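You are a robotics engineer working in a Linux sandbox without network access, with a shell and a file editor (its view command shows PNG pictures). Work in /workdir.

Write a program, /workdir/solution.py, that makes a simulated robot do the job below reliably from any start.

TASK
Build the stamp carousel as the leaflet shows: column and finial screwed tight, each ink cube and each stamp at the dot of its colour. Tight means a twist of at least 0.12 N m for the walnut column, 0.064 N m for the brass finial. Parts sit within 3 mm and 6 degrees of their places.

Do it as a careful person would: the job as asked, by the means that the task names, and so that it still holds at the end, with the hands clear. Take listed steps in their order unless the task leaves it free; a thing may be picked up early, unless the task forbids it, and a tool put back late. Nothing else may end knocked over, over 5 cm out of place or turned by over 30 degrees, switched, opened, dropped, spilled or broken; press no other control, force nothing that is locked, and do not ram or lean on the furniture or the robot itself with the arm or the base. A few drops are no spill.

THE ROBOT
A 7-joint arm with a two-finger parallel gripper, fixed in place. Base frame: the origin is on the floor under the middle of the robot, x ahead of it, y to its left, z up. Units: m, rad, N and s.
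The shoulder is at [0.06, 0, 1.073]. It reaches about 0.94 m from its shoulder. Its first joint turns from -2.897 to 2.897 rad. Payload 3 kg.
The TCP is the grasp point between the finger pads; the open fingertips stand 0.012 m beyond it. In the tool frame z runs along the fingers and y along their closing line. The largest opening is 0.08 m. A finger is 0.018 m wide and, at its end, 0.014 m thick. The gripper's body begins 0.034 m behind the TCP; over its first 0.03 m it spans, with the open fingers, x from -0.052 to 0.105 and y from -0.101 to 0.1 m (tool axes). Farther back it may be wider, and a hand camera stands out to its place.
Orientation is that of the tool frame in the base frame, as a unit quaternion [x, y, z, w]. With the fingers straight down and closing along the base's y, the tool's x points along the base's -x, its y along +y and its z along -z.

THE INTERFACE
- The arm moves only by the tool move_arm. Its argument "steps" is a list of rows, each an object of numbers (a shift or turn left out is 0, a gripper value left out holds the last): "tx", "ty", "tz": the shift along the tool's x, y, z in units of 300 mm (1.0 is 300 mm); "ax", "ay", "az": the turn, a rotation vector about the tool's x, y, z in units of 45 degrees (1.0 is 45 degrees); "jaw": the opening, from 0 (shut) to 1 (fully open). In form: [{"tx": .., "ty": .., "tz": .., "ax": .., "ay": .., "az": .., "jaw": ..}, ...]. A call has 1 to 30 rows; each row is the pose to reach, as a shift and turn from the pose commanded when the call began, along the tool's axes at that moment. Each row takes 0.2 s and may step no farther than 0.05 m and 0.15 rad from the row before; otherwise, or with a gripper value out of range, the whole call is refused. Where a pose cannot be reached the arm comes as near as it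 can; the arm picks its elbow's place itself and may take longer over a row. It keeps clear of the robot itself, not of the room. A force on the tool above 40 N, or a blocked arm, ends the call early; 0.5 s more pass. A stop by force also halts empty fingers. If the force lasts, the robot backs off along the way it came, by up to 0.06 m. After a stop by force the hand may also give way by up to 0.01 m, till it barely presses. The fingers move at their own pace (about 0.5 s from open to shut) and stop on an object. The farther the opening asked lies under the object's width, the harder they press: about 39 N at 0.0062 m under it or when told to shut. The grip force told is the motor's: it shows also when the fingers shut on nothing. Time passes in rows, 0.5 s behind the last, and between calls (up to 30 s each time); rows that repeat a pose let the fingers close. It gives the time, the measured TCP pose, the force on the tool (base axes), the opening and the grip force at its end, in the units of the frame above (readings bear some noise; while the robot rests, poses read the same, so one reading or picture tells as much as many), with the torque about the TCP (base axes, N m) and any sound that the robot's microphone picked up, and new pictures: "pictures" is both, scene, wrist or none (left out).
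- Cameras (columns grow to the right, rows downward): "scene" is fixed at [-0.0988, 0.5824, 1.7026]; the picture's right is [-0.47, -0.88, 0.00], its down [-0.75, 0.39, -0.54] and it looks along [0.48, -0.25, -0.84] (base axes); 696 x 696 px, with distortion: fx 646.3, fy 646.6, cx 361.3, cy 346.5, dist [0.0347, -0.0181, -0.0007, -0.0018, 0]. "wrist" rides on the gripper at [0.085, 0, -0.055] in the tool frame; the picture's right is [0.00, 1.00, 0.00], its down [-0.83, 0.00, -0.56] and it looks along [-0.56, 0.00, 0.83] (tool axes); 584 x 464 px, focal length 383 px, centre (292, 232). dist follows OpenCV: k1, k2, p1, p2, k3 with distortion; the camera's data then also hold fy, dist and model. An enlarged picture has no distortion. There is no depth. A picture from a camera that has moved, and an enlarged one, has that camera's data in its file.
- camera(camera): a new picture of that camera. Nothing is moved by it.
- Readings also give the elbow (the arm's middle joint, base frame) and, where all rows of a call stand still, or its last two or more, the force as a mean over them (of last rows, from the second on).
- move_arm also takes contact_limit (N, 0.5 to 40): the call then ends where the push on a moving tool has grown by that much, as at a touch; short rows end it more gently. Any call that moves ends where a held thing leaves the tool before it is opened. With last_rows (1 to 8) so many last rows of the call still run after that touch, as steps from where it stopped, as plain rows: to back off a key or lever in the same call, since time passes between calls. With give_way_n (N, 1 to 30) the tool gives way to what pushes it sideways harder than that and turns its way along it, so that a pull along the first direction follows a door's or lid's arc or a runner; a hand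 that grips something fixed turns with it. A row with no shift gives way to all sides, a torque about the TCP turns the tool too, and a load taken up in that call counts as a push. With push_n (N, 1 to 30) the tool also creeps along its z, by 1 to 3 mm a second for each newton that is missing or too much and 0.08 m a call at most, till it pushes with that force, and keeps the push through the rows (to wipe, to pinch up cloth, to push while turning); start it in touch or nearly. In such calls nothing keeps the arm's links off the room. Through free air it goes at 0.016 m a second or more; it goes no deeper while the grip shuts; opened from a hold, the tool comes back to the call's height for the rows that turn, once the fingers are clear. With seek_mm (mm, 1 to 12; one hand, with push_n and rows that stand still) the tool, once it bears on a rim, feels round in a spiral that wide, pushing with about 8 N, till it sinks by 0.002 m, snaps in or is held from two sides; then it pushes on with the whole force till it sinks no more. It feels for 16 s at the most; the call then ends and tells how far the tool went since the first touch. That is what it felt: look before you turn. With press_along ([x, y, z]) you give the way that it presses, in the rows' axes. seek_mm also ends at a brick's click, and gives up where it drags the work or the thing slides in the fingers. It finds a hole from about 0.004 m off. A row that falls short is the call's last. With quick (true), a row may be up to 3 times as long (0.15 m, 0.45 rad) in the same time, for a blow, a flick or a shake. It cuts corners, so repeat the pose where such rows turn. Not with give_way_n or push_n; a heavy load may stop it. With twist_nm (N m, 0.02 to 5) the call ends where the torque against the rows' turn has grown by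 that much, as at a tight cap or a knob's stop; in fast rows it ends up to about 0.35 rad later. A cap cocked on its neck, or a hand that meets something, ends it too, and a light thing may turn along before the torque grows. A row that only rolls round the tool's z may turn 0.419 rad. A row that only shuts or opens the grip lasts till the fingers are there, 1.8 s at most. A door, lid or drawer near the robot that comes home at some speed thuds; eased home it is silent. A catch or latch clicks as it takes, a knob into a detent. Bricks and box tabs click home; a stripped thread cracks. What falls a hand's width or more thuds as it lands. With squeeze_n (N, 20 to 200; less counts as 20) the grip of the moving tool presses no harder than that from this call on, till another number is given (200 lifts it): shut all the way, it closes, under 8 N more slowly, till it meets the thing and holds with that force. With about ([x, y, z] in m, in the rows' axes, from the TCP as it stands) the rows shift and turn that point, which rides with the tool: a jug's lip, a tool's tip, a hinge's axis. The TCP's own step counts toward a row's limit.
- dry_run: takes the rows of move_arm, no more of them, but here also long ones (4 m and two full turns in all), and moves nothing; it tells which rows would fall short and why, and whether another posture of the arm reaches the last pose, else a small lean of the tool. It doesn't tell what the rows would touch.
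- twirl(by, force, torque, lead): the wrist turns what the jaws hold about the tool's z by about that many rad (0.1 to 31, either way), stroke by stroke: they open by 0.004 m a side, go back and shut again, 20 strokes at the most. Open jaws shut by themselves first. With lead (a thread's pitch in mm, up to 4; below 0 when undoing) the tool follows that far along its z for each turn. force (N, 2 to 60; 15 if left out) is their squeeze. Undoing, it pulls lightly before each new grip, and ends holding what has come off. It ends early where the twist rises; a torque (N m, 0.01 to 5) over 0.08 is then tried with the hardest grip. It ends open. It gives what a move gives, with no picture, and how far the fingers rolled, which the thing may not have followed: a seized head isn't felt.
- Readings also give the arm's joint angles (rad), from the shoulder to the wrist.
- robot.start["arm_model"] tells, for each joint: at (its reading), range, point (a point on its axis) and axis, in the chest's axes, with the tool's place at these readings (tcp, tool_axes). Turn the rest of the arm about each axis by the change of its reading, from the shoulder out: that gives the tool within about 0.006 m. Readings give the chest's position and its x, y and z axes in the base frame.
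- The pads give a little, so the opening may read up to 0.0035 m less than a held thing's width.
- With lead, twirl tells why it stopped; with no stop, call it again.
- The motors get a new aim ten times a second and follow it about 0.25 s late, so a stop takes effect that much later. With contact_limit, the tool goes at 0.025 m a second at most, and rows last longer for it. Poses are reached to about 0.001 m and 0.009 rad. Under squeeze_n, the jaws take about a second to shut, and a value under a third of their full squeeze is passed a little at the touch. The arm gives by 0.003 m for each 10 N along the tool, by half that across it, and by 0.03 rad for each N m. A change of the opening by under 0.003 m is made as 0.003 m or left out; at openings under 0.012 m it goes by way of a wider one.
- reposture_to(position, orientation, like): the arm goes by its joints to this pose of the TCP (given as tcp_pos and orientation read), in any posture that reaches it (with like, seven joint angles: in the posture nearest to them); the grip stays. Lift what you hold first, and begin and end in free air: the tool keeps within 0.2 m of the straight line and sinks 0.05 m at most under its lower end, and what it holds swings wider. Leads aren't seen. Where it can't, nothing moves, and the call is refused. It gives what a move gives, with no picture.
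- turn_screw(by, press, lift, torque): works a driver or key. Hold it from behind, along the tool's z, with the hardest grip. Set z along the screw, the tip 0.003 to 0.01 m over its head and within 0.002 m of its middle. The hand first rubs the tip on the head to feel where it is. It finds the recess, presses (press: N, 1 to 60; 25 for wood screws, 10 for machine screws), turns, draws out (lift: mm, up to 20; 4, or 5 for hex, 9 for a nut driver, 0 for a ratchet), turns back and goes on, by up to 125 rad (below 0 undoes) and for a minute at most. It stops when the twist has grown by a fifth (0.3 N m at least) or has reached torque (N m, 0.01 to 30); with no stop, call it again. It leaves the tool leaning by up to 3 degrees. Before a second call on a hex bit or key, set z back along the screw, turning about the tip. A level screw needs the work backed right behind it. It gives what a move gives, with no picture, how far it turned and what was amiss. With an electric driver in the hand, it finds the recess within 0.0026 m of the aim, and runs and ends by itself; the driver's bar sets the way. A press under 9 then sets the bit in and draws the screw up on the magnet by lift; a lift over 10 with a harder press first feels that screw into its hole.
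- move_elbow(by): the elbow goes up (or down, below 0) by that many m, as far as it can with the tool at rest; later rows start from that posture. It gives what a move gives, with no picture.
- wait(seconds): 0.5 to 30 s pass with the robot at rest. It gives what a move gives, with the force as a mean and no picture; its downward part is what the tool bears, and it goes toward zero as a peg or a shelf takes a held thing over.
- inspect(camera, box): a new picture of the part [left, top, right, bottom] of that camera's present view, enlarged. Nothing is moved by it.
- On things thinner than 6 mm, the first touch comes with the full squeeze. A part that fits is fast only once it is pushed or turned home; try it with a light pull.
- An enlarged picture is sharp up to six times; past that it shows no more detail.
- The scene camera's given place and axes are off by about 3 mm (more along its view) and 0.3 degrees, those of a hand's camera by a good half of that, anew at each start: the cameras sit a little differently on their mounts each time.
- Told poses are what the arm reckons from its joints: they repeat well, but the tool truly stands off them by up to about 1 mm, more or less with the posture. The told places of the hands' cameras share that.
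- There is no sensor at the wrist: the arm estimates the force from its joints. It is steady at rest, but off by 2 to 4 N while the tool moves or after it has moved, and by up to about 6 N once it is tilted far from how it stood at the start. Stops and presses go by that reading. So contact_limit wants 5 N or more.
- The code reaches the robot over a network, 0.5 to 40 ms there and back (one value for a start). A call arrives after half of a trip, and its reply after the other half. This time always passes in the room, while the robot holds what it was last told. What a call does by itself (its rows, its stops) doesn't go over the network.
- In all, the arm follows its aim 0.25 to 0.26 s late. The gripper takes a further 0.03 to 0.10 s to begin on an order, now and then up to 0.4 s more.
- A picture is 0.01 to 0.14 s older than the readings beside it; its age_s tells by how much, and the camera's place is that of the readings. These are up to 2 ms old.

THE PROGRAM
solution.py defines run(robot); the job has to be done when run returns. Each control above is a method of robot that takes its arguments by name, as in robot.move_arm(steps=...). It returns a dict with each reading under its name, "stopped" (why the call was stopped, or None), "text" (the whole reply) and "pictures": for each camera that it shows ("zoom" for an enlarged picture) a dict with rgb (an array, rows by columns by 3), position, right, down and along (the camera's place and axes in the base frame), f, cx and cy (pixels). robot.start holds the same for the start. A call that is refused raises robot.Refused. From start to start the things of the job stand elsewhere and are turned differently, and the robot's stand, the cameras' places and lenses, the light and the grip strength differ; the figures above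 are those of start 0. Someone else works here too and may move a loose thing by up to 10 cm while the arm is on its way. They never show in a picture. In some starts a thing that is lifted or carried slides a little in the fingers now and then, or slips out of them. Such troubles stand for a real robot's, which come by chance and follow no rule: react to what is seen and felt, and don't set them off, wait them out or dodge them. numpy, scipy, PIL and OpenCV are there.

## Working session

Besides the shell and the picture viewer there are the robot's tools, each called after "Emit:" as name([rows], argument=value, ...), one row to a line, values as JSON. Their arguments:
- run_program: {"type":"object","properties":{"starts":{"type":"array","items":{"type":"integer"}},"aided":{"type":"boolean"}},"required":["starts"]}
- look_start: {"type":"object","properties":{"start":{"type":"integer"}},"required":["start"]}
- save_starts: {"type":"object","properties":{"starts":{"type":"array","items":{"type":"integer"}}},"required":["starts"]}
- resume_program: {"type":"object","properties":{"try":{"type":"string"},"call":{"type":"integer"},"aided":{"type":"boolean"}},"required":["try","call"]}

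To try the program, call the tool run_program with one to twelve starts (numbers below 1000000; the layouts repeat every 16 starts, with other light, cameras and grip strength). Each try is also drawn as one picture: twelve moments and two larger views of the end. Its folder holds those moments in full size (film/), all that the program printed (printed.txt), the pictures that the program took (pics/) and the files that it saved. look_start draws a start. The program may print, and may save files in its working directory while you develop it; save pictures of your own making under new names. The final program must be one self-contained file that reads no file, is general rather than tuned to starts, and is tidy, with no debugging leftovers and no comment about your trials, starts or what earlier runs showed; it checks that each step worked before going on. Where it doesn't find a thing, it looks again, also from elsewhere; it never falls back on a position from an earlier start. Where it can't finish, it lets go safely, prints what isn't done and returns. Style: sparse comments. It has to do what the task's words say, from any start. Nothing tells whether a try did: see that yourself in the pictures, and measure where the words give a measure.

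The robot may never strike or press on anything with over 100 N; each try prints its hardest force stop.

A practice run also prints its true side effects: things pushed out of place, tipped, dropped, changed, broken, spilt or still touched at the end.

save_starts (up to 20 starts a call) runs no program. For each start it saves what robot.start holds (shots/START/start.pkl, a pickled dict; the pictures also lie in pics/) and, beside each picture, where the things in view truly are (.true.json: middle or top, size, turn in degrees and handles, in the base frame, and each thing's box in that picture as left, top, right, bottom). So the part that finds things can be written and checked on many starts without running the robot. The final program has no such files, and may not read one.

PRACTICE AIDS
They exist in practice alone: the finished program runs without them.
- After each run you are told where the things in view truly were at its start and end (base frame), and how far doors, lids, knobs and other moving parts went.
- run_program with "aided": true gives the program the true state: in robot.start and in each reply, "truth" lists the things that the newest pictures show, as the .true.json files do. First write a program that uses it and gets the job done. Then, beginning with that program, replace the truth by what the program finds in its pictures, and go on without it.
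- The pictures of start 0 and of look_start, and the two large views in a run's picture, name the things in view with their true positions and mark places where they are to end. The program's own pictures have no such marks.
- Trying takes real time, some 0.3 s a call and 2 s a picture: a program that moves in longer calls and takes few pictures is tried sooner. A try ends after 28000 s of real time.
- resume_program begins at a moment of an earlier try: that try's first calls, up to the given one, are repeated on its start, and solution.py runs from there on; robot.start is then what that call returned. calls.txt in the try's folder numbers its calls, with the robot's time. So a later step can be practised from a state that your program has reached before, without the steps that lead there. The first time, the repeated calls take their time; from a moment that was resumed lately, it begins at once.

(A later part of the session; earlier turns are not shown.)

```bash
cd /workdir/dev && wc -l src/* && cat build.sh && cat src/a_geometry.py src/b_arm.py
```

```text
  248 src/a_geometry.py
  138 src/b_arm.py
  296 src/c_vision.py
  245 src/d_bench.py
  171 src/e_plan.py
  312 src/f_worker.py
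  244 src/g_job.py
 1654 total
#!/bin/bash
cd /workdir; cat dev/src/[a-z]_*.py > dev/core.py
if [ "$1" = final ]; then cp dev/core.py solution.py; else cat dev/core.py dev/tail.py $1 > solution.py; fi
"""Builds the stamp carousel: ink cubes, column, wheel, finial and stamps, in the leaflet's order."""
import contextlib
import itertools

import cv2
import numpy as np
from scipy.spatial import ConvexHull
from scipy.spatial.transform import Rotation

MM = 1e-3
X, Y, Z = np.eye(3)
norm = np.linalg.norm


class Trouble(Exception):
    """A step did not work out; it may be tried again."""


# ---------------------------------------------------------------- geometry

def turn(vector):
    angle = norm(vector)
    if angle < 1e-12:
        return np.eye(3)
    x, y, z = np.asarray(vector) / angle
    k = np.array([[0, -z, y], [z, 0, -x], [-y, x, 0]])
    return np.eye(3) + np.sin(angle) * k + (1 - np.cos(angle)) * k @ k


def turn_vector(R):
    return Rotation.from_matrix(R).as_rotvec()


def unit(v):
    return v / (norm(v, axis=-1, keepdims=True) + 1e-12)


def angle_between(a, b):
    return np.arccos(np.clip(unit(a) @ unit(b), -1, 1))


def swing(a, b):
    """The least turn vector that takes direction a to direction b."""
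    return unit(np.cross(a, b)) * angle_between(a, b)


def wrap(angle, period=2 * np.pi):
    return (angle + period / 2) % period - period / 2


def heading(v):
    return np.arctan2(v[1], v[0])


def level(angle):
    return np.array([np.cos(angle), np.sin(angle), 0.0])


def tool_down(yaw):
    """Fingers straight down, with the tool's x (the camera's side) heading along yaw."""
    return turn(Z * yaw) @ np.diag([1.0, -1.0, -1.0])


class Pose:
    def __init__(self, p, R=None):
        self.p = np.array(p, float)
        self.R = np.eye(3) if R is None else R

    def __matmul__(self, other):
        return Pose(self.place(other.p), self.R @ other.R)

    def __add__(self, shift):
        return Pose(self.p + shift, self.R)

    def inverse(self):
        return Pose(-self.p @ self.R, self.R.T)

    def place(self, points):
        return self.p + points @ self.R.T

    def local(self, points):
        return (points - self.p) @ self.R

    def turned(self, vector, about):
        R = turn(vector)
        return Pose(about + R @ (self.p - about), R @ self.R)

    @property
    def axis(self):
        return self.R[:, 2]

    @property
    def yaw(self):
        return heading(self.R[:, 0])

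    @property
    def tilt(self):
        return angle_between(self.axis, Z)


# ---------------------------------------------------------------- shapes of the kit (in mm)

def ring(r, z, centre=(0, 0), n=36):
    a = np.arange(n) * 2 * np.pi / n
    return np.c_[centre[0] + r * np.cos(a), centre[1] + r * np.sin(a), np.full(n, z)]


def square(half, z, centre=(0, 0)):
    return np.array([(centre[0] + half * x, centre[1] + half * y, z) for x, y in ((1, 1), (-1, 1), (-1, -1), (1, -1))])


def lathe(*profile):
    return np.vstack([ring(r, z) for r, z in profile])


def block(xs, ys, zs):
    return np.array(list(itertools.product(xs, ys, zs)), float)


def closed(points):
    return np.vstack([points, points[:1]])


def along_line(line, spacing):
    """Evenly spaced points of a polyline, with its direction there."""
    length = np.r_[0, np.cumsum(norm(np.diff(line, axis=0), axis=1))]
    n = max(2, int(round(length[-1] / spacing)))
    at = (np.arange(n) + 0.5) * length[-1] / n
    i = np.clip(np.searchsorted(length, at) - 1, 0, len(line) - 2)
    direction = unit(line[i + 1] - line[i])
    return line[i] + direction * (at - length[i])[:, None], direction


class Shape:
    """Convex pieces, and the creases and printed edges that show on them."""

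    def __init__(self, pieces, creases=(), spacing=2.0):
        self.pieces = [piece * MM for piece in pieces]
        hulls = [ConvexHull(piece) for piece in self.pieces]
        self.planes = [np.unique(np.round(hull.equations, 6), axis=0) for hull in hulls]
        self.corners = np.vstack(self.pieces)
        low, high = self.corners.min(0), self.corners.max(0)
        self.middle = (low + high) / 2
        self.radius = norm(self.corners - self.middle, axis=1).max()
        lines = [along_line(line * MM, spacing * MM) for line in creases]
        self.creases = [np.vstack([line[k] for line in lines] + [np.zeros((0, 3))]) for k in (0, 1)]
        wires = np.vstack([self.corners] + [
            along_line(hull.points[pair], 4 * MM)[0]
            for hull in hulls for face in hull.simplices for pair in (face[:2], face[1:], face[::2])])
        self.skin = wires[np.unique(np.round(wires / (4 * MM)), axis=0, return_index=True)[1]]

    def gap(self, points):
        return np.min([(points @ planes[:, :3].T + planes[:, 3]).max(1) for planes in self.planes], axis=0)

    def hides(self, points, eye, shrink=0.3 * MM):
        """Which of the points lie behind or inside the shape, as seen from the eye."""
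        hidden = np.zeros(len(points), bool)
        for planes in self.planes:
            height = points @ planes[:, :3].T + planes[:, 3] + shrink
            slope = (eye - points) @ planes[:, :3].T
            at = -height / np.where(abs(slope) < 1e-12, 1e-12, slope)
            enters = np.where(slope < 0, at, 0).max(1)
            leaves = np.where(slope < 0, 1, at).min(1)
            hidden |= np.maximum(enters, 0) < np.minimum(leaves, 1)
        return hidden


def rings(*circles):
    return [closed(ring(r, z)) for r, z in circles]


def rounded_box(half, low, high, r):
    points = []
    for up, around in itertools.product(np.radians([0, 45, 90]), np.radians([0, 45, 90])):
        x, y = half - r + r * np.cos(up) * np.array([np.cos(around), np.sin(around)])
        rise = r * (1 - np.sin(up))
        points.append(block((-x, x), (-y, y), (low + rise, high - rise)))
    return np.unique(np.round(np.vstack(points), 6), axis=0)


RECESSES = [(44, 44), (-44, 44), (-44, -44), (44, -44)]
FOOT_TOP, RECESS_FLOOR, CUBE_HEIGHT = 18 * MM, 12.5 * MM, 21 * MM
COLUMN_SHOULDER, COLUMN_TOP, FINIAL_SEAT = 95 * MM, 125 * MM, 116.3 * MM
WHEEL_DISC, STAMP_RADIUS, KNOB_UNDERSIDE, STAMP_LIFT = 5 * MM, 60 * MM, 44 * MM, 13 * MM


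def foot_shape():
    slab = block((-75, 75), (-75, 75), (0, 12.4))
    bars = [(-72, -60.75), (-27.25, 27.25), (60.75, 72)]
    plate = [block(bar, (-72, 72), (12, 18)) for bar in bars] + [block((-72, 72), bar, (12, 18)) for bar in bars]
    creases = [closed(square(71.9, 18))]
    for centre in RECESSES:
        creases += [closed(square(16.75, 18, centre)), closed(ring(10.9, 12.6, centre))]
    return Shape([slab, *plate, lathe((4, 18), (4, 29), (2.9, 30))], creases, 3.0)


def wheel_shape():
    rim = np.radians(np.linspace(4.6, 55.4, 7))
    sector = [(79.6 * np.cos(a), 79.6 * np.sin(a)) for a in rim] + [(10.8, 6.25)]
    sector = np.array([(x, y, z) for x, y in sector for z in (0, 5)])
    notch = np.array([(73, 6.25, 5), (53, 6.25, 5), (53, -6.25, 5), (73, -6.25, 5)])
    pieces, creases = [lathe((53, 0), (53, 5)), lathe((15, 5), (15, 19), (14, 20))], rings((6.4, 20), (15, 5.1))
    for k in range(6):
        R = turn(Z * k * np.pi / 3)
        pieces.append(sector @ R.T)
        creases += [notch @ R.T, closed(ring(8.45, 5.2, (34, 0))) @ R.T]
    return Shape(pieces, creases, 2.5)


SHAPES = {
    "foot": foot_shape(),
    "wheel": wheel_shape(),
    "cube": Shape([rounded_box(16, 10, 21, 1.2), rounded_box(15.5, 0, 11, 1.0)],
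                  [closed(square(15.8, 20.2)), closed(square(16, 10.8))]),
    "stamp": Shape([lathe((16, 1), (16, 12), (5, 17)), lathe((5, 16), (5, 45)),
                    lathe((9, 44), (12, 47), (12, 58.5), (8, 64))], rings((16, 12), (5, 17), (8, 64))),
    "column": Shape([lathe((14, 0), (14, 4), (11, 7)), lathe((11, 6), (11, 89)), lathe((11, 88), (14, 92), (14, 95)),
                     lathe((6, 94), (6, 115), (4.5, 116.5)), lathe((3, 116), (3, 124), (2, 125))],
                    rings((14, 4), (14, 95), (6, 95), (6, 115))),
    "finial": Shape([lathe((9, 0), (13, 4), (13, 16), (8, 21))], rings((9, 0), (13, 4), (13, 16), (8, 21))),
    "peg": Shape([lathe((4, 0), (4, 13))]),
}
BOARD_HALF, BOARD_THICKNESS, MAT_HALF_WIDTH = np.array([380, 135]) * MM, 9 * MM, 130 * MM
LEAFLET_FRONT = 245 * MM


# ---------------------------------------------------------------- shape of the hand (tool frame, mm)

HAND_BODY = [block((-22, 22), (-103, 103), (-60, -34)), block((-31, 31), (-106, 106), (-118, -55)),
             block((-53, -28), (-18, 18), (-84, -44)), block((20, 85), (-10, 10), (-102, -68)),
             block((76, 110), (-14, 14), (-85, -49)), block((-46, 46), (-95, 95), (-165, -110))]


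def finger_blocks(opening):
    half = opening / 2 / MM
    parts = (((-9, 9), (0, 14.5), (-6, 12)), ((-10, 10), (3, 21), (-16, -6)), ((-11, 11), (8, 27), (-35, -16)))
    return [block(xs, side * (half + np.array(ys)), zs) for side in (-1, 1) for xs, ys, zs in parts]


def finger_shape(opening):
    half = opening / 2 / MM
    pieces = []
    for side in (-1, 1):
        pad = block((-9.3, 9.3), side * (half + np.array([0.6, 15])), (-6, 12.3))
        arm = np.vstack([block((-10, 10), side * (half + np.array([7, 15])), [-5]),
                         block((-11.5, 11.5), side * (half + np.array([13, 28])), (-35, -24))])
        pieces += [pad, arm]
    return Shape(pieces)


# ---------------------------------------------------------------- the arm

FELL_SHORT = "the arm fell short"
HANDY_YAW = 3.9  # of the tool against the arm's bearing, with the wrist in the middle of its range


class Chain:
    """The arm's kinematics, for planning with the elbow on top."""
    FREE = [0, 1, 3, 4, 5, 6]
    MARGIN = np.array([0.1, 0.1, 0.1, 0.07, 0.3, 0.15, 0.3])
    LEAST_BEND = 0.62

    def __init__(self, start):
        model = start["arm_model"]
        chest = Pose(start["chest position"], np.array(start["chest axes"], float).T)
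        self.at = np.array(model["at"])
        self.points = chest.place(np.array(model["point"]))
        self.axes = unit(np.array(model["axis"]) @ chest.R.T)
        self.tool = Pose(start["tcp_pos"], Rotation.from_quat(start["orientation"]).as_matrix())
        self.shoulder = self.points[0]
        self.low, self.high = np.array(model["range"]).T + np.outer([1, -1], self.MARGIN)
        self.low[3] = self.LEAST_BEND

    def forward(self, q):
        link, points, axes = Pose(np.zeros(3)), [], []
        for point, axis, change in zip(self.points, self.axes, q - self.at):
            points.append(link.place(point))
            axes.append(link.R @ axis)
            link = link.turned(axes[-1] * change, points[-1])
        return link @ self.tool, np.array(points), np.array(axes)

    def bearing(self, p):
        return heading(p - self.shoulder)

    def solve(self, pose, seed=None):
        """Joint angles for a tool pose, or None if it is not comfortably within reach."""
        wrist = pose.p - 0.21 * pose.axis
        if not 0.2 < norm(wrist - self.shoulder) < 0.81:
            return None
        if seed is None:
            bearing = self.bearing(wrist)
            q = np.array([bearing, 0.4, 0, 1.9, 0, 0.8, wrap(bearing + np.pi - lean_and_yaw(pose.R)[1] + 0.8) - 0.8])
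        else:
            q = np.array(seed)
            q[2] = 0
        for _ in range(30):
            tool, points, axes = self.forward(q)
            error = np.r_[pose.p - tool.p, 0.3 * turn_vector(pose.R @ tool.R.T)]
            if norm(error) < 5e-4:
                return q if np.all((self.low < q) & (q < self.high)) else None
            J = np.hstack([np.cross(axes, tool.p - points), 0.3 * axes]).T[:, self.FREE]
            step = J.T @ np.linalg.solve(J @ J.T + 1e-4 * np.eye(6), error)
            q[self.FREE] += step * min(1, 0.5 / abs(step).max())
            q[3] = max(q[3], self.LEAST_BEND - 0.08)
        return None


def lean_and_yaw(R):
    lean = swing(-Z, R[:, 2])
    return lean, heading(turn(-lean) @ R[:, 0])


def glide(a, b, yaw_hint=0.0, shift=0.045, angle=0.13):
    """Poses from a to b; of the ways round, the one whose change of yaw is nearest to the hint."""
    (lean_a, yaw_a), (lean_b, yaw_b) = lean_and_yaw(a.R), lean_and_yaw(b.R)
    change = yaw_hint + wrap(yaw_b - yaw_a - yaw_hint)
    n = int(max(norm(b.p - a.p) / shift, (abs(change) + norm(lean_b - lean_a)) / angle)) + 1
    return [Pose(a.p + (b.p - a.p) * t, turn(lean_a + (lean_b - lean_a) * t) @ tool_down(yaw_a + change * t))
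            for t in np.arange(1, n + 1) / n]


class Arm:
    FULL_OPENING = 0.08

    def __init__(self, robot):
        self.robot = robot
        self.chain = Chain(robot.start)
        self.read(robot.start)

    def read(self, reply):
        self.reply = reply
        self.pose = Pose(reply["tcp_pos"], Rotation.from_quat(reply["orientation"]).as_matrix())
        self.joints = np.array(reply["joint angles"])
        self.opening = reply["opening"]
        self.grip = reply["gripper_force"]
        return reply["stopped"]

    def follow(self, poses, opening=None, **options):
        """Runs through the poses; returns why the arm stopped early, if it did."""
        calls = -(-len(poses) // 22)
        size = -(-len(poses) // calls)
        for first in range(0, len(poses), size):
            rows = []
            for pose in poses[first:first + size]:
                step = self.pose.inverse() @ pose
                values = np.r_[step.p / 0.3, turn_vector(step.R) / (np.pi / 4)]
                rows.append(dict(zip(("tx", "ty", "tz", "ax", "ay", "az"), map(float, values))))
                if opening is not None:
                    rows[-1]["jaw"] = float(min(opening / self.FULL_OPENING, 1))
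            stopped = self.read(self.robot.move_arm(steps=rows, pictures="none", **options))
            if stopped:
                return stopped
            if norm(self.pose.p - poses[first:first + size][-1].p) > 0.012:
                return FELL_SHORT
        return None

    def move(self, pose, shift=0.03, **options):
        return self.follow(glide(self.pose, pose, shift=shift), **options)

    def settle(self, pose, within=0.35 * MM):
        for _ in range(4):
            if norm(self.pose.p - pose.p) < within and norm(turn_vector(pose.R @ self.pose.R.T)) < 0.006:
                break
            stopped = self.move(pose)
            if stopped:
                return stopped
        return None

    def creep(self, pose, limit=6, shift=2 * MM):
        """A slow, straight move that ends at a touch."""
        return self.move(pose, shift=shift, contact_limit=limit)

    def set_jaws(self, opening):
        row = {"jaw": float(min(opening / self.FULL_OPENING, 1))}
        self.read(self.robot.move_arm(steps=[row, row], pictures="none"))

    def reposture(self, pose):
        joints = self.chain.solve(pose)
        like = {} if joints is None else {"like": joints.tolist()}
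        return self.read(self.robot.reposture_to(
            position=pose.p.tolist(), orientation=Rotation.from_matrix(pose.R).as_quat().tolist(), **like))

    def twirl(self, by, lead, torque):
        """Returns how far the fingers rolled, and whether they met that torque."""
        stopped = self.read(self.robot.twirl(by=by, lead=lead, torque=torque))
        return abs(self.reply.get("fingers rolled", 0)), "torque asked for" in (stopped or "")
```

```bash
cd /workdir/dev && cat src/c_vision.py
```

```text
# ---------------------------------------------------------------- pictures

MAT_TINT = np.array([0.58, 1.0, 1.0])
ANY = (-9, 9)
COLOURS = {  # ranges of hue, saturation and brightness (against the picture's median)
    "red": [((-12, 12), (0.45, 9), ANY)],
    "orange": [((14, 30), (0.62, 9), ANY)],
    "yellow": [((44, 60), (0.55, 9), ANY)],
    "green": [((92, 141), (0.27, 9), ANY)],
    "blue": [((202, 234), (0.38, 9), ANY)],
    "purple": [((248, 297), (0.26, 9), ANY)],
    "pink": [((322, 369), (0.19, 0.53), ANY)],
    "black": [(None, (-9, 0.19), (-9, 0.95))],
    "brass": [((32, 47), (0.58, 9), ANY), ((47, 110), (0.45, 9), (-9, 0.7))],
    "walnut": [((12, 31), (0.28, 0.6), ANY), ((10, 80), (0.12, 0.6), (-9, 0.45))],
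    "teal": [((152, 200), (0.22, 0.7), ANY)],
}


def within(values, low, high, soft):
    return np.clip(np.minimum(values - low, high - values) / soft + 0.5, 0, 1)


def blur(image, sigma):
    return cv2.GaussianBlur(image, (0, 0), sigma)


def sample(image, pixels):
    flat = pixels.reshape(len(pixels), -1, 2).astype(np.float32)
    values = cv2.remap(image, flat, None, cv2.INTER_LINEAR)
    return values.reshape(pixels.shape[:-1] + image.shape[2:])


class Camera:
    """What is learnt about a camera: its white balance, and how it truly sits on its mount."""

    def __init__(self, name, size):
        self.name, self.size = name, size
        self.gains = np.ones(3)
        self.correction = Pose(np.zeros(3))

    def balance(self, view):
        mat = (view.likeness("teal") > 0.9) & (view.brightness > 0.6)
        if mat.sum() > 2000:
            colour = np.median(view.rgb[mat], axis=0)
            self.gains = self.gains * MAT_TINT * colour[1] / colour


class View:
    def __init__(self, picture, camera, fingers=None, scale=1.0):
        self.picture, self.camera, self.fingers = picture, camera, fingers
        self.told = Pose(picture["position"], np.column_stack([picture[k] for k in ("right", "down", "along")]))
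        rgb = picture["rgb"]
        if scale != 1:
            rgb = cv2.resize(rgb, None, fx=scale, fy=scale, interpolation=cv2.INTER_AREA)
        self.f = picture["f"] * scale
        self.centre = np.array([picture["cx"], picture["cy"]]) * scale - 0.5
        self.rgb = blur((rgb * camera.gains).astype(np.float32), 0.8)
        self.hue, self.saturation, value = cv2.split(cv2.cvtColor(self.rgb / 255, cv2.COLOR_RGB2HSV))
        self.brightness = value / max(np.median(value), 0.1)
        self.cache = {}
        self.clear = np.ones(rgb.shape[:2], np.float32)
        if fingers:
            self.clear -= self.silhouette(*fingers, grow=1.2 * MM)

    @property
    def pose(self):
        return self.told @ self.camera.correction

    def project(self, points):
        local = self.pose.local(points)
        return local[..., :2] / np.maximum(local[..., 2:], 0.01) * self.f + self.centre

    def on_plane(self, pixels, z):
        pose, flat = self.pose, (pixels - self.centre) / self.f
        rays = np.concatenate([flat, np.ones_like(flat[..., :1])], axis=-1) @ pose.R.T
        return pose.p + rays * (z - pose.p[2]) / np.minimum(rays[..., 2:], -0.05)

    def pixel_size(self, point):
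        return norm(point - self.told.p) / self.f

    def shows(self, points):
        return sample(self.clear, self.project(points)) > 0.9

    def reduced(self, point, pixel_size=1.1 * MM):
        scale = 1 / max(1, round(pixel_size / self.pixel_size(point)))
        if scale not in self.cache:
            self.cache[scale] = self if scale == 1 else View(self.picture, self.camera, self.fingers, scale)
        return self.cache[scale]

    def silhouette(self, pieces, pose, grow=0.0):
        mask = np.zeros(self.hue.shape, np.uint8)
        for piece in pieces:
            points = pose.place(piece)
            if self.pose.local(points)[:, 2].min() > 0.01:
                hull = cv2.convexHull(np.round(self.project(points) * 8).astype(np.int32))
                cv2.fillConvexPoly(mask, hull, 1, shift=3)
                if grow:
                    width = int(2 * grow / self.pixel_size(points.mean(0))) + 1
                    cv2.polylines(mask, [hull], True, 1, width, shift=3)
        return mask

    def likeness(self, colour):
        if colour not in self.cache:
            self.cache[colour] = 0
            for hues, saturations, brightness in COLOURS[colour]:
                match = within(self.saturation, *saturations, 0.1) * within(self.brightness, *brightness, 0.15)
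                if hues:
                    half = (hues[1] - hues[0]) / 2
                    match *= within(wrap(self.hue - hues[0] - half, 360), -half, half, 5)
                self.cache[colour] = np.maximum(self.cache[colour], match * self.clear).astype(np.float32)
        return self.cache[colour]

    def edge_strength(self, pixels, normals):
        """Contrast across the normals; changes of colour count more than those a shadow could make."""
        if "edges" not in self.cache:
            tint = unit(blur(self.rgb, 3))
            light = norm(blur(self.rgb, 6), axis=2, keepdims=True) + 40
            slopes = [cv2.Sobel(self.rgb, cv2.CV_32F, k, 1 - k) / 8 / light for k in (1, 0)]
            gx, gy = [4 * g - 3 * (g * tint).sum(2, keepdims=True) * tint for g in slopes]
            self.cache["edges"] = np.dstack([(a * b).sum(2) * self.clear for a, b in ((gx, gx), (gx, gy), (gy, gy))])
        xx, xy, yy = np.moveaxis(sample(self.cache["edges"], pixels), -1, 0)
        x, y = normals[:, :1], normals[:, 1:]
        across = xx * x * x + 2 * xy * x * y + yy * y * y
        return np.sqrt(np.maximum(across - 2 * (xx + yy - across), 0))


# ---------------------------------------------------------------- matching shapes to pictures

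CLEAR_EDGE = 0.06


def hidden_by(others, points, eye):
    hidden = np.zeros(len(points), bool)
    if len(points):
        middle = points.mean(0)
        sight, spread = unit(middle - eye), norm(points - middle, axis=1).max()
        for other in others:
            if norm(np.cross(other.middle - eye, sight)) < other.shape.radius + spread:
                hidden |= other.shape.hides(other.pose.local(points), other.pose.local(eye))
    return hidden


def outline(view, shape, pose, others):
    """Visible points of the shape's edges, with the directions across them in space and in the picture."""
    eye = pose.local(view.pose.p)
    spacing = max(shape.radius / 22, 2.5 * view.pixel_size(pose.p))
    rims = []
    for piece in shape.pieces:
        hull = cv2.convexHull(view.project(pose.place(piece)).astype(np.float32), returnPoints=False)
        rims.append(along_line(closed(piece[hull[:, 0]]), spacing))
    points, tangents = (np.vstack(x) for x in zip(*rims))
    across = unit(np.cross(tangents, points - eye))
    free = ~shape.hides(points + 0.7 * MM * across + 3 * MM * unit(points - eye), eye, 0)
    creases, tangents = shape.creases
    seen = ~shape.hides(creases, eye)
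    points = pose.place(np.vstack([points[free], creases[seen]]))
    across = np.vstack([across[free], unit(np.cross(tangents, creases - eye))[seen]]) @ pose.R.T
    keep = view.shows(points) & ~hidden_by(others, points, view.pose.p)
    points, across = points[keep], across[keep]
    return points, across, unit(view.project(points + MM * across) - view.project(points))


def nearest_edges(view, points, across, normals, reach):
    """For each point, how far across it the likeliest edge lies, and how clear that is."""
    pixel = view.pixel_size(points.mean(0))
    reach = max(reach, 2 * pixel)
    steps = np.linspace(-reach, reach, 2 * int(reach / pixel / 0.7) + 1)
    strength = view.edge_strength(view.project(points[:, None] + steps[:, None] * across[:, None]), normals)
    before, peak, after = strength[:, :-2], strength[:, 1:-1], strength[:, 2:]
    clarity = np.where((peak > before) & (peak >= after), peak ** 2 / (peak ** 2 + CLEAR_EDGE ** 2), 0)
    best = np.arange(len(points)), (clarity * np.sqrt(peak) * np.exp(-1.5 * (steps[1:-1] / reach) ** 2)).argmax(1)
    fraction = (after - before)[best] / (2 * (2 * peak - before - after)[best].clip(1e-9))
    return steps[1:-1][best[1]] + fraction.clip(-1, 1) * (steps[1] - steps[0]), clarity[best]


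def fit(shape, pose, views, others, slack, frame=None, reaches=(4, 3, 2, 1.2, 0.7), mount_slack=None):
    """Draws the shape onto its edges in the views. Slack tells how freely it may shift and turn in the frame."""
    frame = frame or Pose(pose.p)
    start = frame.inverse() @ pose
    firmness = np.diag(1 / np.r_[slack, mount_slack if mount_slack is not None else []] ** 2)
    total = np.zeros(len(firmness))
    for reach in np.array(reaches) * MM:
        rows, found = [], []
        for view in views:
            points, across, normals = outline(view, shape, pose, others)
            if len(points) < 8:
                continue
            row = [across @ frame.R, np.cross(points - frame.place(total[:3]), across) @ frame.R]
            if mount_slack is not None:
                row += [-across @ view.pose.R, -np.cross(points - view.pose.p, across) @ view.pose.R]
            rows.append(np.hstack(row))
            noise = np.full(len(points), 0.12 * MM + 0.4 * view.pixel_size(pose.p))
            found.append(np.c_[np.column_stack(nearest_edges(view, points, across, normals, reach)), noise])
        if not rows:
            break
        J, (offset, clarity, noise) = np.vstack(rows), np.vstack(found).T
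        step = np.zeros(len(total))
        for width in (0.7, 0.5, 0.35, 0.25, 0.25, 0.25):
            miss = (offset - J @ step) / np.maximum(width * reach, noise)
            weighted = J.T * clarity / (1 + miss ** 2) ** 2 / (3 * noise) ** 2
            step = np.linalg.solve(weighted @ J + firmness, weighted @ offset - firmness @ total)
        total += step
        pose = frame @ Pose(total[:3], turn(total[3:6])) @ start
        if mount_slack is not None:
            camera = views[0].camera
            camera.correction = camera.correction @ Pose(step[6:9], turn(step[9:]))
    return pose


def edge_match(shape, pose, view, others):
    """The share of the shape's edges that the view bears out, and how many points tell so."""
    points, across, normals = outline(view, shape, pose, others)
    if len(points) < 8:
        return 0.0, 0
    offset, clarity = nearest_edges(view, points, across, normals, 1.2 * MM)
    tolerance = 0.4 * MM + 0.6 * view.pixel_size(pose.p)
    return np.mean(clarity * np.exp(-0.5 * (offset / tolerance) ** 2)), len(points)


def spread_pixels(mask, count=50):
    pixels = cv2.findNonZero(mask)
    return np.zeros((0, 2)) if pixels is None else pixels[np.linspace(0, len(pixels) - 1, count).astype(int), 0]


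def colour_match(part, pose, view, others, moved):
    """How well the colours agree with the part's, for each of some moves across the picture."""
    if part.dots:
        places = pose.place(np.array(list(part.dots.values())))
        seen = view.shows(places) & ~hidden_by(others, places, view.pose.p)
        if not seen.any():
            return np.full(len(moved), 0.2)
        patches = [(colour, view.project(place + ring(6, 0, n=12) * MM), 1 / seen.sum())
                   for colour, place in itertools.compress(zip(part.dots, places), seen)]
    else:
        inside = view.silhouette(part.coloured, pose)
        around = view.silhouette(part.coloured, pose, 5 * MM) - inside
        patches = [(part.colour, spread_pixels(inside), 1), (part.colour, spread_pixels(around), -0.7)]
    return sum((weight * sample(view.likeness(colour), pixels[:, None] + moved).mean(0)
                for colour, pixels, weight in patches if len(pixels)), np.zeros(len(moved)))


def rough_match(part, pose, views, others, shifts):
    """How well edges and colour agree with the part at each shift of the pose."""
    middle = pose.place(part.shape.middle)
    scores, weight = np.zeros(len(shifts)), 0.3
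    for view in views:
        view = view.reduced(middle)
        points, _, normals = outline(view, part.shape, pose, others)
        if len(points) < 8:
            continue
        share = view.shows(pose.place(part.shape.corners)).mean()
        moved = view.project(middle + shifts) - view.project(middle)
        some = slice(None, None, len(points) // 70 + 1)
        strength = view.edge_strength(view.project(points[some])[:, None] + moved, normals[some])
        edges = np.mean(strength / (strength + CLEAR_EDGE), axis=0)
        scores += share * (edges + colour_match(part, pose, view, others, moved))
        weight += share
    return scores / weight


def shift_grid(span, step, heights=(0,)):
    line = np.arange(-round(span / step), round(span / step) + 1) * step
    return np.array(list(itertools.product(line, line, heights)))


def colour_spots(view, colour, z, size, count):
    """Pixels at which a patch of that colour and about that size stands out."""
    sigma = size / view.pixel_size(view.on_plane(view.centre, z))
    likeness = view.likeness(colour)
    spots = blur(likeness, 0.6 * sigma) - blur(likeness, 1.8 * sigma)
    width = int(3 * sigma) | 1
    rows, columns = np.nonzero((spots == cv2.dilate(spots, np.ones((width, width)))) & (spots > 0.07))
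    order = np.argsort(-spots[rows, columns])[:count]
    return np.c_[columns, rows][order].astype(float)


def poses_from_dots(view, dots, z):
    """Level poses at that height, best first, that lay a pattern of coloured dots onto the view."""
    spots = {colour: view.on_plane(colour_spots(view, colour, z, 8 * MM, 7), z + place[2]) @ [1, 1j, 0]
             for colour, place in dots.items()}
    pattern = {colour: place @ [1, 1j, 0] for colour, place in dots.items()}
    ranked = []
    for a, b in itertools.combinations(dots, 2):
        for p, q in itertools.product(spots[a], spots[b]):
            twist = (q - p) / (pattern[b] - pattern[a])
            if abs(abs(twist) - 1) > 0.06:
                continue
            centre = p - twist * pattern[a]
            misses = [abs(spots[c] - centre - twist * pattern[c]).min(initial=1) for c in dots]
            votes = np.exp(-0.5 * (np.array(misses) / (4 * MM)) ** 2).sum()
            if votes > 2.3:
                ranked.append((votes, Pose([centre.real, centre.imag, z], turn(Z * np.angle(twist)))))
    return [pose for _, pose in sorted(ranked, key=lambda entry: -entry[0])]
```

```bash
cd /workdir/dev && cat src/d_bench.py
```

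```text
# ---------------------------------------------------------------- the parts and the bench

FOOT_DOTS = {colour: np.array([x, y, 12.6]) * MM for colour, (x, y) in zip(("blue", "black", "red", "green"), RECESSES)}
WHEEL_DOTS = {colour: 34 * MM * level(-k * np.pi / 3) + 5.2 * MM * Z
              for k, colour in enumerate(("green", "yellow", "orange", "pink", "purple", "blue"))}
CUBE_ORDER = ("black", "blue", "green", "red")
STAMP_ORDER = ("yellow", "orange", "pink", "purple", "blue", "green")
UPRIGHT, ON_SIDE, UPSIDE_DOWN = range(3)
SIDE_TILT = {"cube": np.pi / 2, "finial": np.pi / 2, "column": np.pi / 2, "stamp": 1.66}
LANDMARKS = {"cube": (16,), "finial": (13,), "column": (5, 35, 65, 95), "stamp": (10, 55)}
FREE = np.array([30 * MM, 30 * MM, 5 * MM, 0.2, 0.2, 0.5])
LEVEL = np.array([30 * MM, 30 * MM, 3 * MM, 1e-4, 1e-4, 0.5])
PLANAR = np.array([30 * MM, 30 * MM, 1e-6, 1e-6, 1e-6, 0.5])


def rest_of(pose):
    return UPRIGHT if pose.tilt < 0.8 else ON_SIDE if pose.tilt < 2.4 else UPSIDE_DOWN


def merit(found):
    return found[0] + 0.6 * found[1]


def is_wrong_way_round(pose, views):
    """The finial's ends look alike, but for the dark hole in the lower one."""
    evidence = 0
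    for view, (height, sign) in itertools.product(views, ((0, -1), (21, 1))):
        facing = sign * pose.axis @ unit(view.pose.p - pose.p)
        hole, face = pose.place(ring(1.5, height) * MM), pose.place(ring(6, height) * MM)
        if facing > 0.25 and view.shows(face).all():
            hole, face = (np.median(sample(view.brightness, view.project(points))) for points in (hole, face))
            evidence += sign * facing * np.clip(0.8 - hole / max(face, 0.01), -0.2, 0.2)
    return evidence > 0


class Part:
    def __init__(self, kind, colour=None, cubes=()):
        self.kind, self.colour, self.cubes = kind, colour, cubes
        self.name = f"{colour} {kind}" if colour else kind
        self.shape = SHAPES[kind]
        self.coloured = self.shape.pieces[:{"cube": 1, "column": 3}.get(kind)]
        self.pose = None
        self.placed = False

    @property
    def dots(self):
        """The coloured dots on it; a cube that covers a dot stands in for it."""
        if self.kind == "wheel":
            return WHEEL_DOTS
        return {cube.colour: FOOT_DOTS[cube.colour] + Z * CUBE_HEIGHT * cube.placed for cube in self.cubes}

    @property
    def middle(self):
        return self.pose.place(self.shape.middle)

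    def resting(self, rest, yaw, spot):
        """Its pose when it rests in that way with its middle over the spot."""
        R = turn(Z * yaw) @ turn(Y * (0, SIDE_TILT.get(self.kind), np.pi)[rest])
        p = spot - R @ self.shape.middle
        return Pose([p[0], p[1], spot[2] - (self.shape.corners @ R[2]).min()], R)

    def yaws(self, rest):
        if rest == ON_SIDE:
            return np.arange(20) * np.pi / 10
        return np.arange(6) * np.pi / 12 if self.kind == "cube" else [0.0]


class Bench:
    """Where the board and the parts are believed to be."""

    def __init__(self, shoulder):
        self.shoulder = shoulder
        self.board = None
        self.cubes = [Part("cube", colour) for colour in CUBE_ORDER]
        self.stamps = [Part("stamp", colour) for colour in STAMP_ORDER]
        self.foot, self.wheel, self.peg = Part("foot", cubes=self.cubes), Part("wheel"), Part("peg")
        self.column, self.finial = Part("column", "walnut"), Part("finial", "brass")
        self.parts = [self.foot, self.wheel, *self.stamps, *self.cubes, self.column, self.finial]

    def others(self, *excepted):
        return [part for part in self.parts + [self.peg] if part.pose and part not in excepted]

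    def fitted(self):
        return [part for part in self.parts if part.placed]

    def is_base(self, part):
        """Whether it is the foot or the wheel, and known to stand level at its proper height."""
        return part.placed and bool(part.dots)

    def hangs(self, part):
        """Whether it is a stamp whose neck is in a notch of the mounted wheel."""
        if part.kind != "stamp" or not self.wheel.placed:
            return False
        x, y, z = self.wheel.pose.local(part.pose.p)
        return np.hypot(x, y) < 0.085 and -0.05 < z < -0.02

    def map_board(self, views, z=None):
        """Lays a rectangle round the teal mat; without a height, the mat's width tells it."""
        plane = views[0].pose.p[2] - 1 if z is None else z
        points = []
        for view in views:
            mat = cv2.morphologyEx((view.likeness("teal") > 0.5).astype(np.uint8), cv2.MORPH_OPEN, np.ones((5, 5)))
            outlines = cv2.findContours(mat, cv2.RETR_EXTERNAL, cv2.CHAIN_APPROX_SIMPLE)[0]
            large = [line[:, 0] for line in outlines if cv2.contourArea(line) > 0.012 * mat.size]
            points += [view.on_plane(line.astype(float), plane)[:, :2] for line in large]
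        if not points:
            raise Trouble("the board is not in view")
        centre, sides, angle = cv2.minAreaRect(np.vstack(points).astype(np.float32))
        centre = np.r_[centre, plane]
        if z is None:
            centre += (views[0].pose.p - centre) * (1 - 2 * MAT_HALF_WIDTH / min(sides))
        yaw = np.radians(angle) + (np.pi / 2 if sides[1] > sides[0] else 0)
        if level(yaw + np.pi / 2) @ (centre - self.shoulder) < 0:
            yaw += np.pi
        self.board = Pose(centre, turn(Z * yaw))

    def inset(self, points):
        """How far inside the board's edge the points lie."""
        return (BOARD_HALF - abs(self.board.local(points)[..., :2])).min(-1)

    def ground(self, point):
        z = self.board.p[2] - BOARD_THICKNESS * (self.inset(point) < 0)
        if self.foot.pose and abs(self.foot.pose.local(point)[:2]).max() < 0.072:
            z = self.foot.pose.p[2] + FOOT_TOP
        return np.array([point[0], point[1], z])

    def is_plausible(self, part, pose):
        middle = pose.place(part.shape.middle)
        if self.inset(middle) < -0.2 or self.board.local(middle)[1] > LEAFLET_FRONT:
            return False
        core = pose.place(part.shape.middle + 0.5 * (part.shape.corners - part.shape.middle))
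        return self.is_base(part) or all(np.mean(other.shape.gap(other.pose.local(core)) < 0) < 0.3
                                         for other in self.others(part, self.peg))

    def settle(self, part, pose, views):
        """Fits the part to the views; it is taken to be level unless they speak against that."""
        others = self.others(part, self.peg)
        if self.is_base(part):
            return fit(part.shape, pose, views, others, PLANAR)
        pose = fit(part.shape, pose, views, others, FREE, Pose(pose.place(part.shape.middle)))
        if part is self.finial and is_wrong_way_round(pose, views):
            pose = pose.turned(pose.R[:, 1] * np.pi, pose.place(10.2 * MM * Z))
            pose = fit(part.shape, pose, views, others, FREE, Pose(pose.place(part.shape.middle)))
        up = Z * np.sign(pose.axis[2])
        lean = angle_between(pose.axis, up)
        if lean > 0.4:
            return pose
        levelled = pose.turned(swing(pose.axis, up), pose.place(part.shape.middle))
        levelled = fit(part.shape, levelled, views, others, LEVEL, reaches=(2, 1.2, 0.7))
        gain = self.edge_share(part, pose, views) - self.edge_share(part, levelled, views)
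        return pose if lean > 0.06 and gain > 0.05 else levelled

    def edge_share(self, part, pose, views):
        others = self.others(part, self.peg)
        shares, counts = np.array([edge_match(part.shape, pose, view, others) for view in views]).T
        return shares @ counts / (counts.sum() + 10)

    def quality(self, part, pose, views):
        """How well the views bear out the part's edges and its colour there."""
        others = self.others(part, self.peg)
        colour = max(colour_match(part, pose, view, others, np.zeros((1, 2)))[0] for view in views)
        return self.edge_share(part, pose, views), colour

    def best_of(self, part, guesses, views, shifts, keep=3):
        others = self.others(part, self.peg)
        ranked = []
        for pose in guesses:
            scores = rough_match(part, pose, views, others, shifts)
            ranked.append((scores.max(), pose + shifts[scores.argmax()]))
        best = (0, 0, None)
        for _, pose in sorted(ranked, key=lambda entry: -entry[0])[:keep]:
            pose = self.settle(part, pose, views)
            edges, colour = self.quality(part, pose, views)
            if self.is_plausible(part, pose):
                best = max(best, (edges, colour, pose), key=merit)
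        return best

    def guesses(self, part, views, rest):
        if part.dots:
            z = part.pose.p[2] if part.placed else self.board.p[2]
            return [pose for view in views if rest == UPRIGHT for pose in poses_from_dots(view, part.dots, z)[:2]]
        poses = []
        for view in views:
            spots = [pixel for pixel in colour_spots(view, part.colour, self.board.p[2], 12 * MM, 12)
                     if self.is_unexplained(part, view, pixel)]
            for pixel, yaw, height in itertools.product(spots[:3], part.yaws(rest), LANDMARKS[part.kind]):
                pose = part.resting(rest, yaw, self.ground(view.on_plane(pixel, self.board.p[2] + 0.02)))
                mark = pose.place(Z * height * MM)
                pose = pose + (view.on_plane(pixel, mark[2]) - mark)
                pose = part.resting(rest, yaw, self.ground(pose.place(part.shape.middle)))
                if not any(norm(pose.p - p.p) < 8 * MM and norm(pose.R - p.R) < 0.01 for p in poses):
                    poses.append(pose)
        return [pose for pose in poses if self.is_plausible(part, pose)]

    def is_unexplained(self, part, view, pixel):
        point = view.on_plane(pixel, self.board.p[2])
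        if self.inset(point) < -0.25 or self.board.local(point)[1] > LEAFLET_FRONT + 0.05:
            return False
        for other in self.others(part, self.peg):
            if other.dots:
                dots = other.pose.place(np.array(list(other.dots.values())))
                if norm(view.on_plane(pixel, dots[0, 2]) - dots, axis=1).min() < 8 * MM:
                    return False
            elif other.shape.hides(other.pose.local(point[None]), other.pose.local(view.pose.p))[0]:
                return False
        return True

    def search(self, part, views, least=0.3):
        """Looks for the part anywhere in the views; tells whether it was found."""
        shifts = shift_grid(12 * MM, 2 * MM)
        best = (0, 0, None)
        for rest in (UPRIGHT, UPSIDE_DOWN, ON_SIDE):
            if rest != UPSIDE_DOWN or part.kind == "cube":
                best = max(best, self.best_of(part, self.guesses(part, views, rest), views, shifts), key=merit)
            if merit(best) > 0.8:
                break
        return self.accept(part, best, least)

    def remeasure(self, part, views):
        """Looks for the part close to where it is believed to be; tells whether it was found."""
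        shifts = shift_grid(6 * MM, 1.5 * MM, np.array([0] if self.is_base(part) else [-6, -3, 0, 3, 6]) * MM)
        best = self.best_of(part, [part.pose], views, shifts)
        if not part.dots and (best[0] < 0.62 or best[2].tilt > 0.01):
            leans = [part.pose.turned(0.27 * level(k * np.pi / 3), part.middle) for k in range(6)]
            leans.append(part.pose.turned(swing(part.pose.axis, Z), part.middle))
            best = max(best, self.best_of(part, leans, views, shifts), key=merit)
        return self.accept(part, best, 0.45)

    def accept(self, part, found, least):
        edges, colour, pose = found
        if edges < least or colour < 0.15:
            return False
        self.update(part, pose)
        return True

    def update(self, part, pose):
        """Notes a new pose; what is fitted goes along with a base, but only the stamps turn with the wheel."""
        for rider in self.fitted() if self.is_base(part) else ():
            if part is self.wheel and rider.kind != "stamp" and rider is not part:
                rider.pose = rider.pose + (pose.p - part.pose.p)
            elif rider is not part:
                rider.pose = pose @ part.pose.inverse() @ rider.pose
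        part.pose = pose
```

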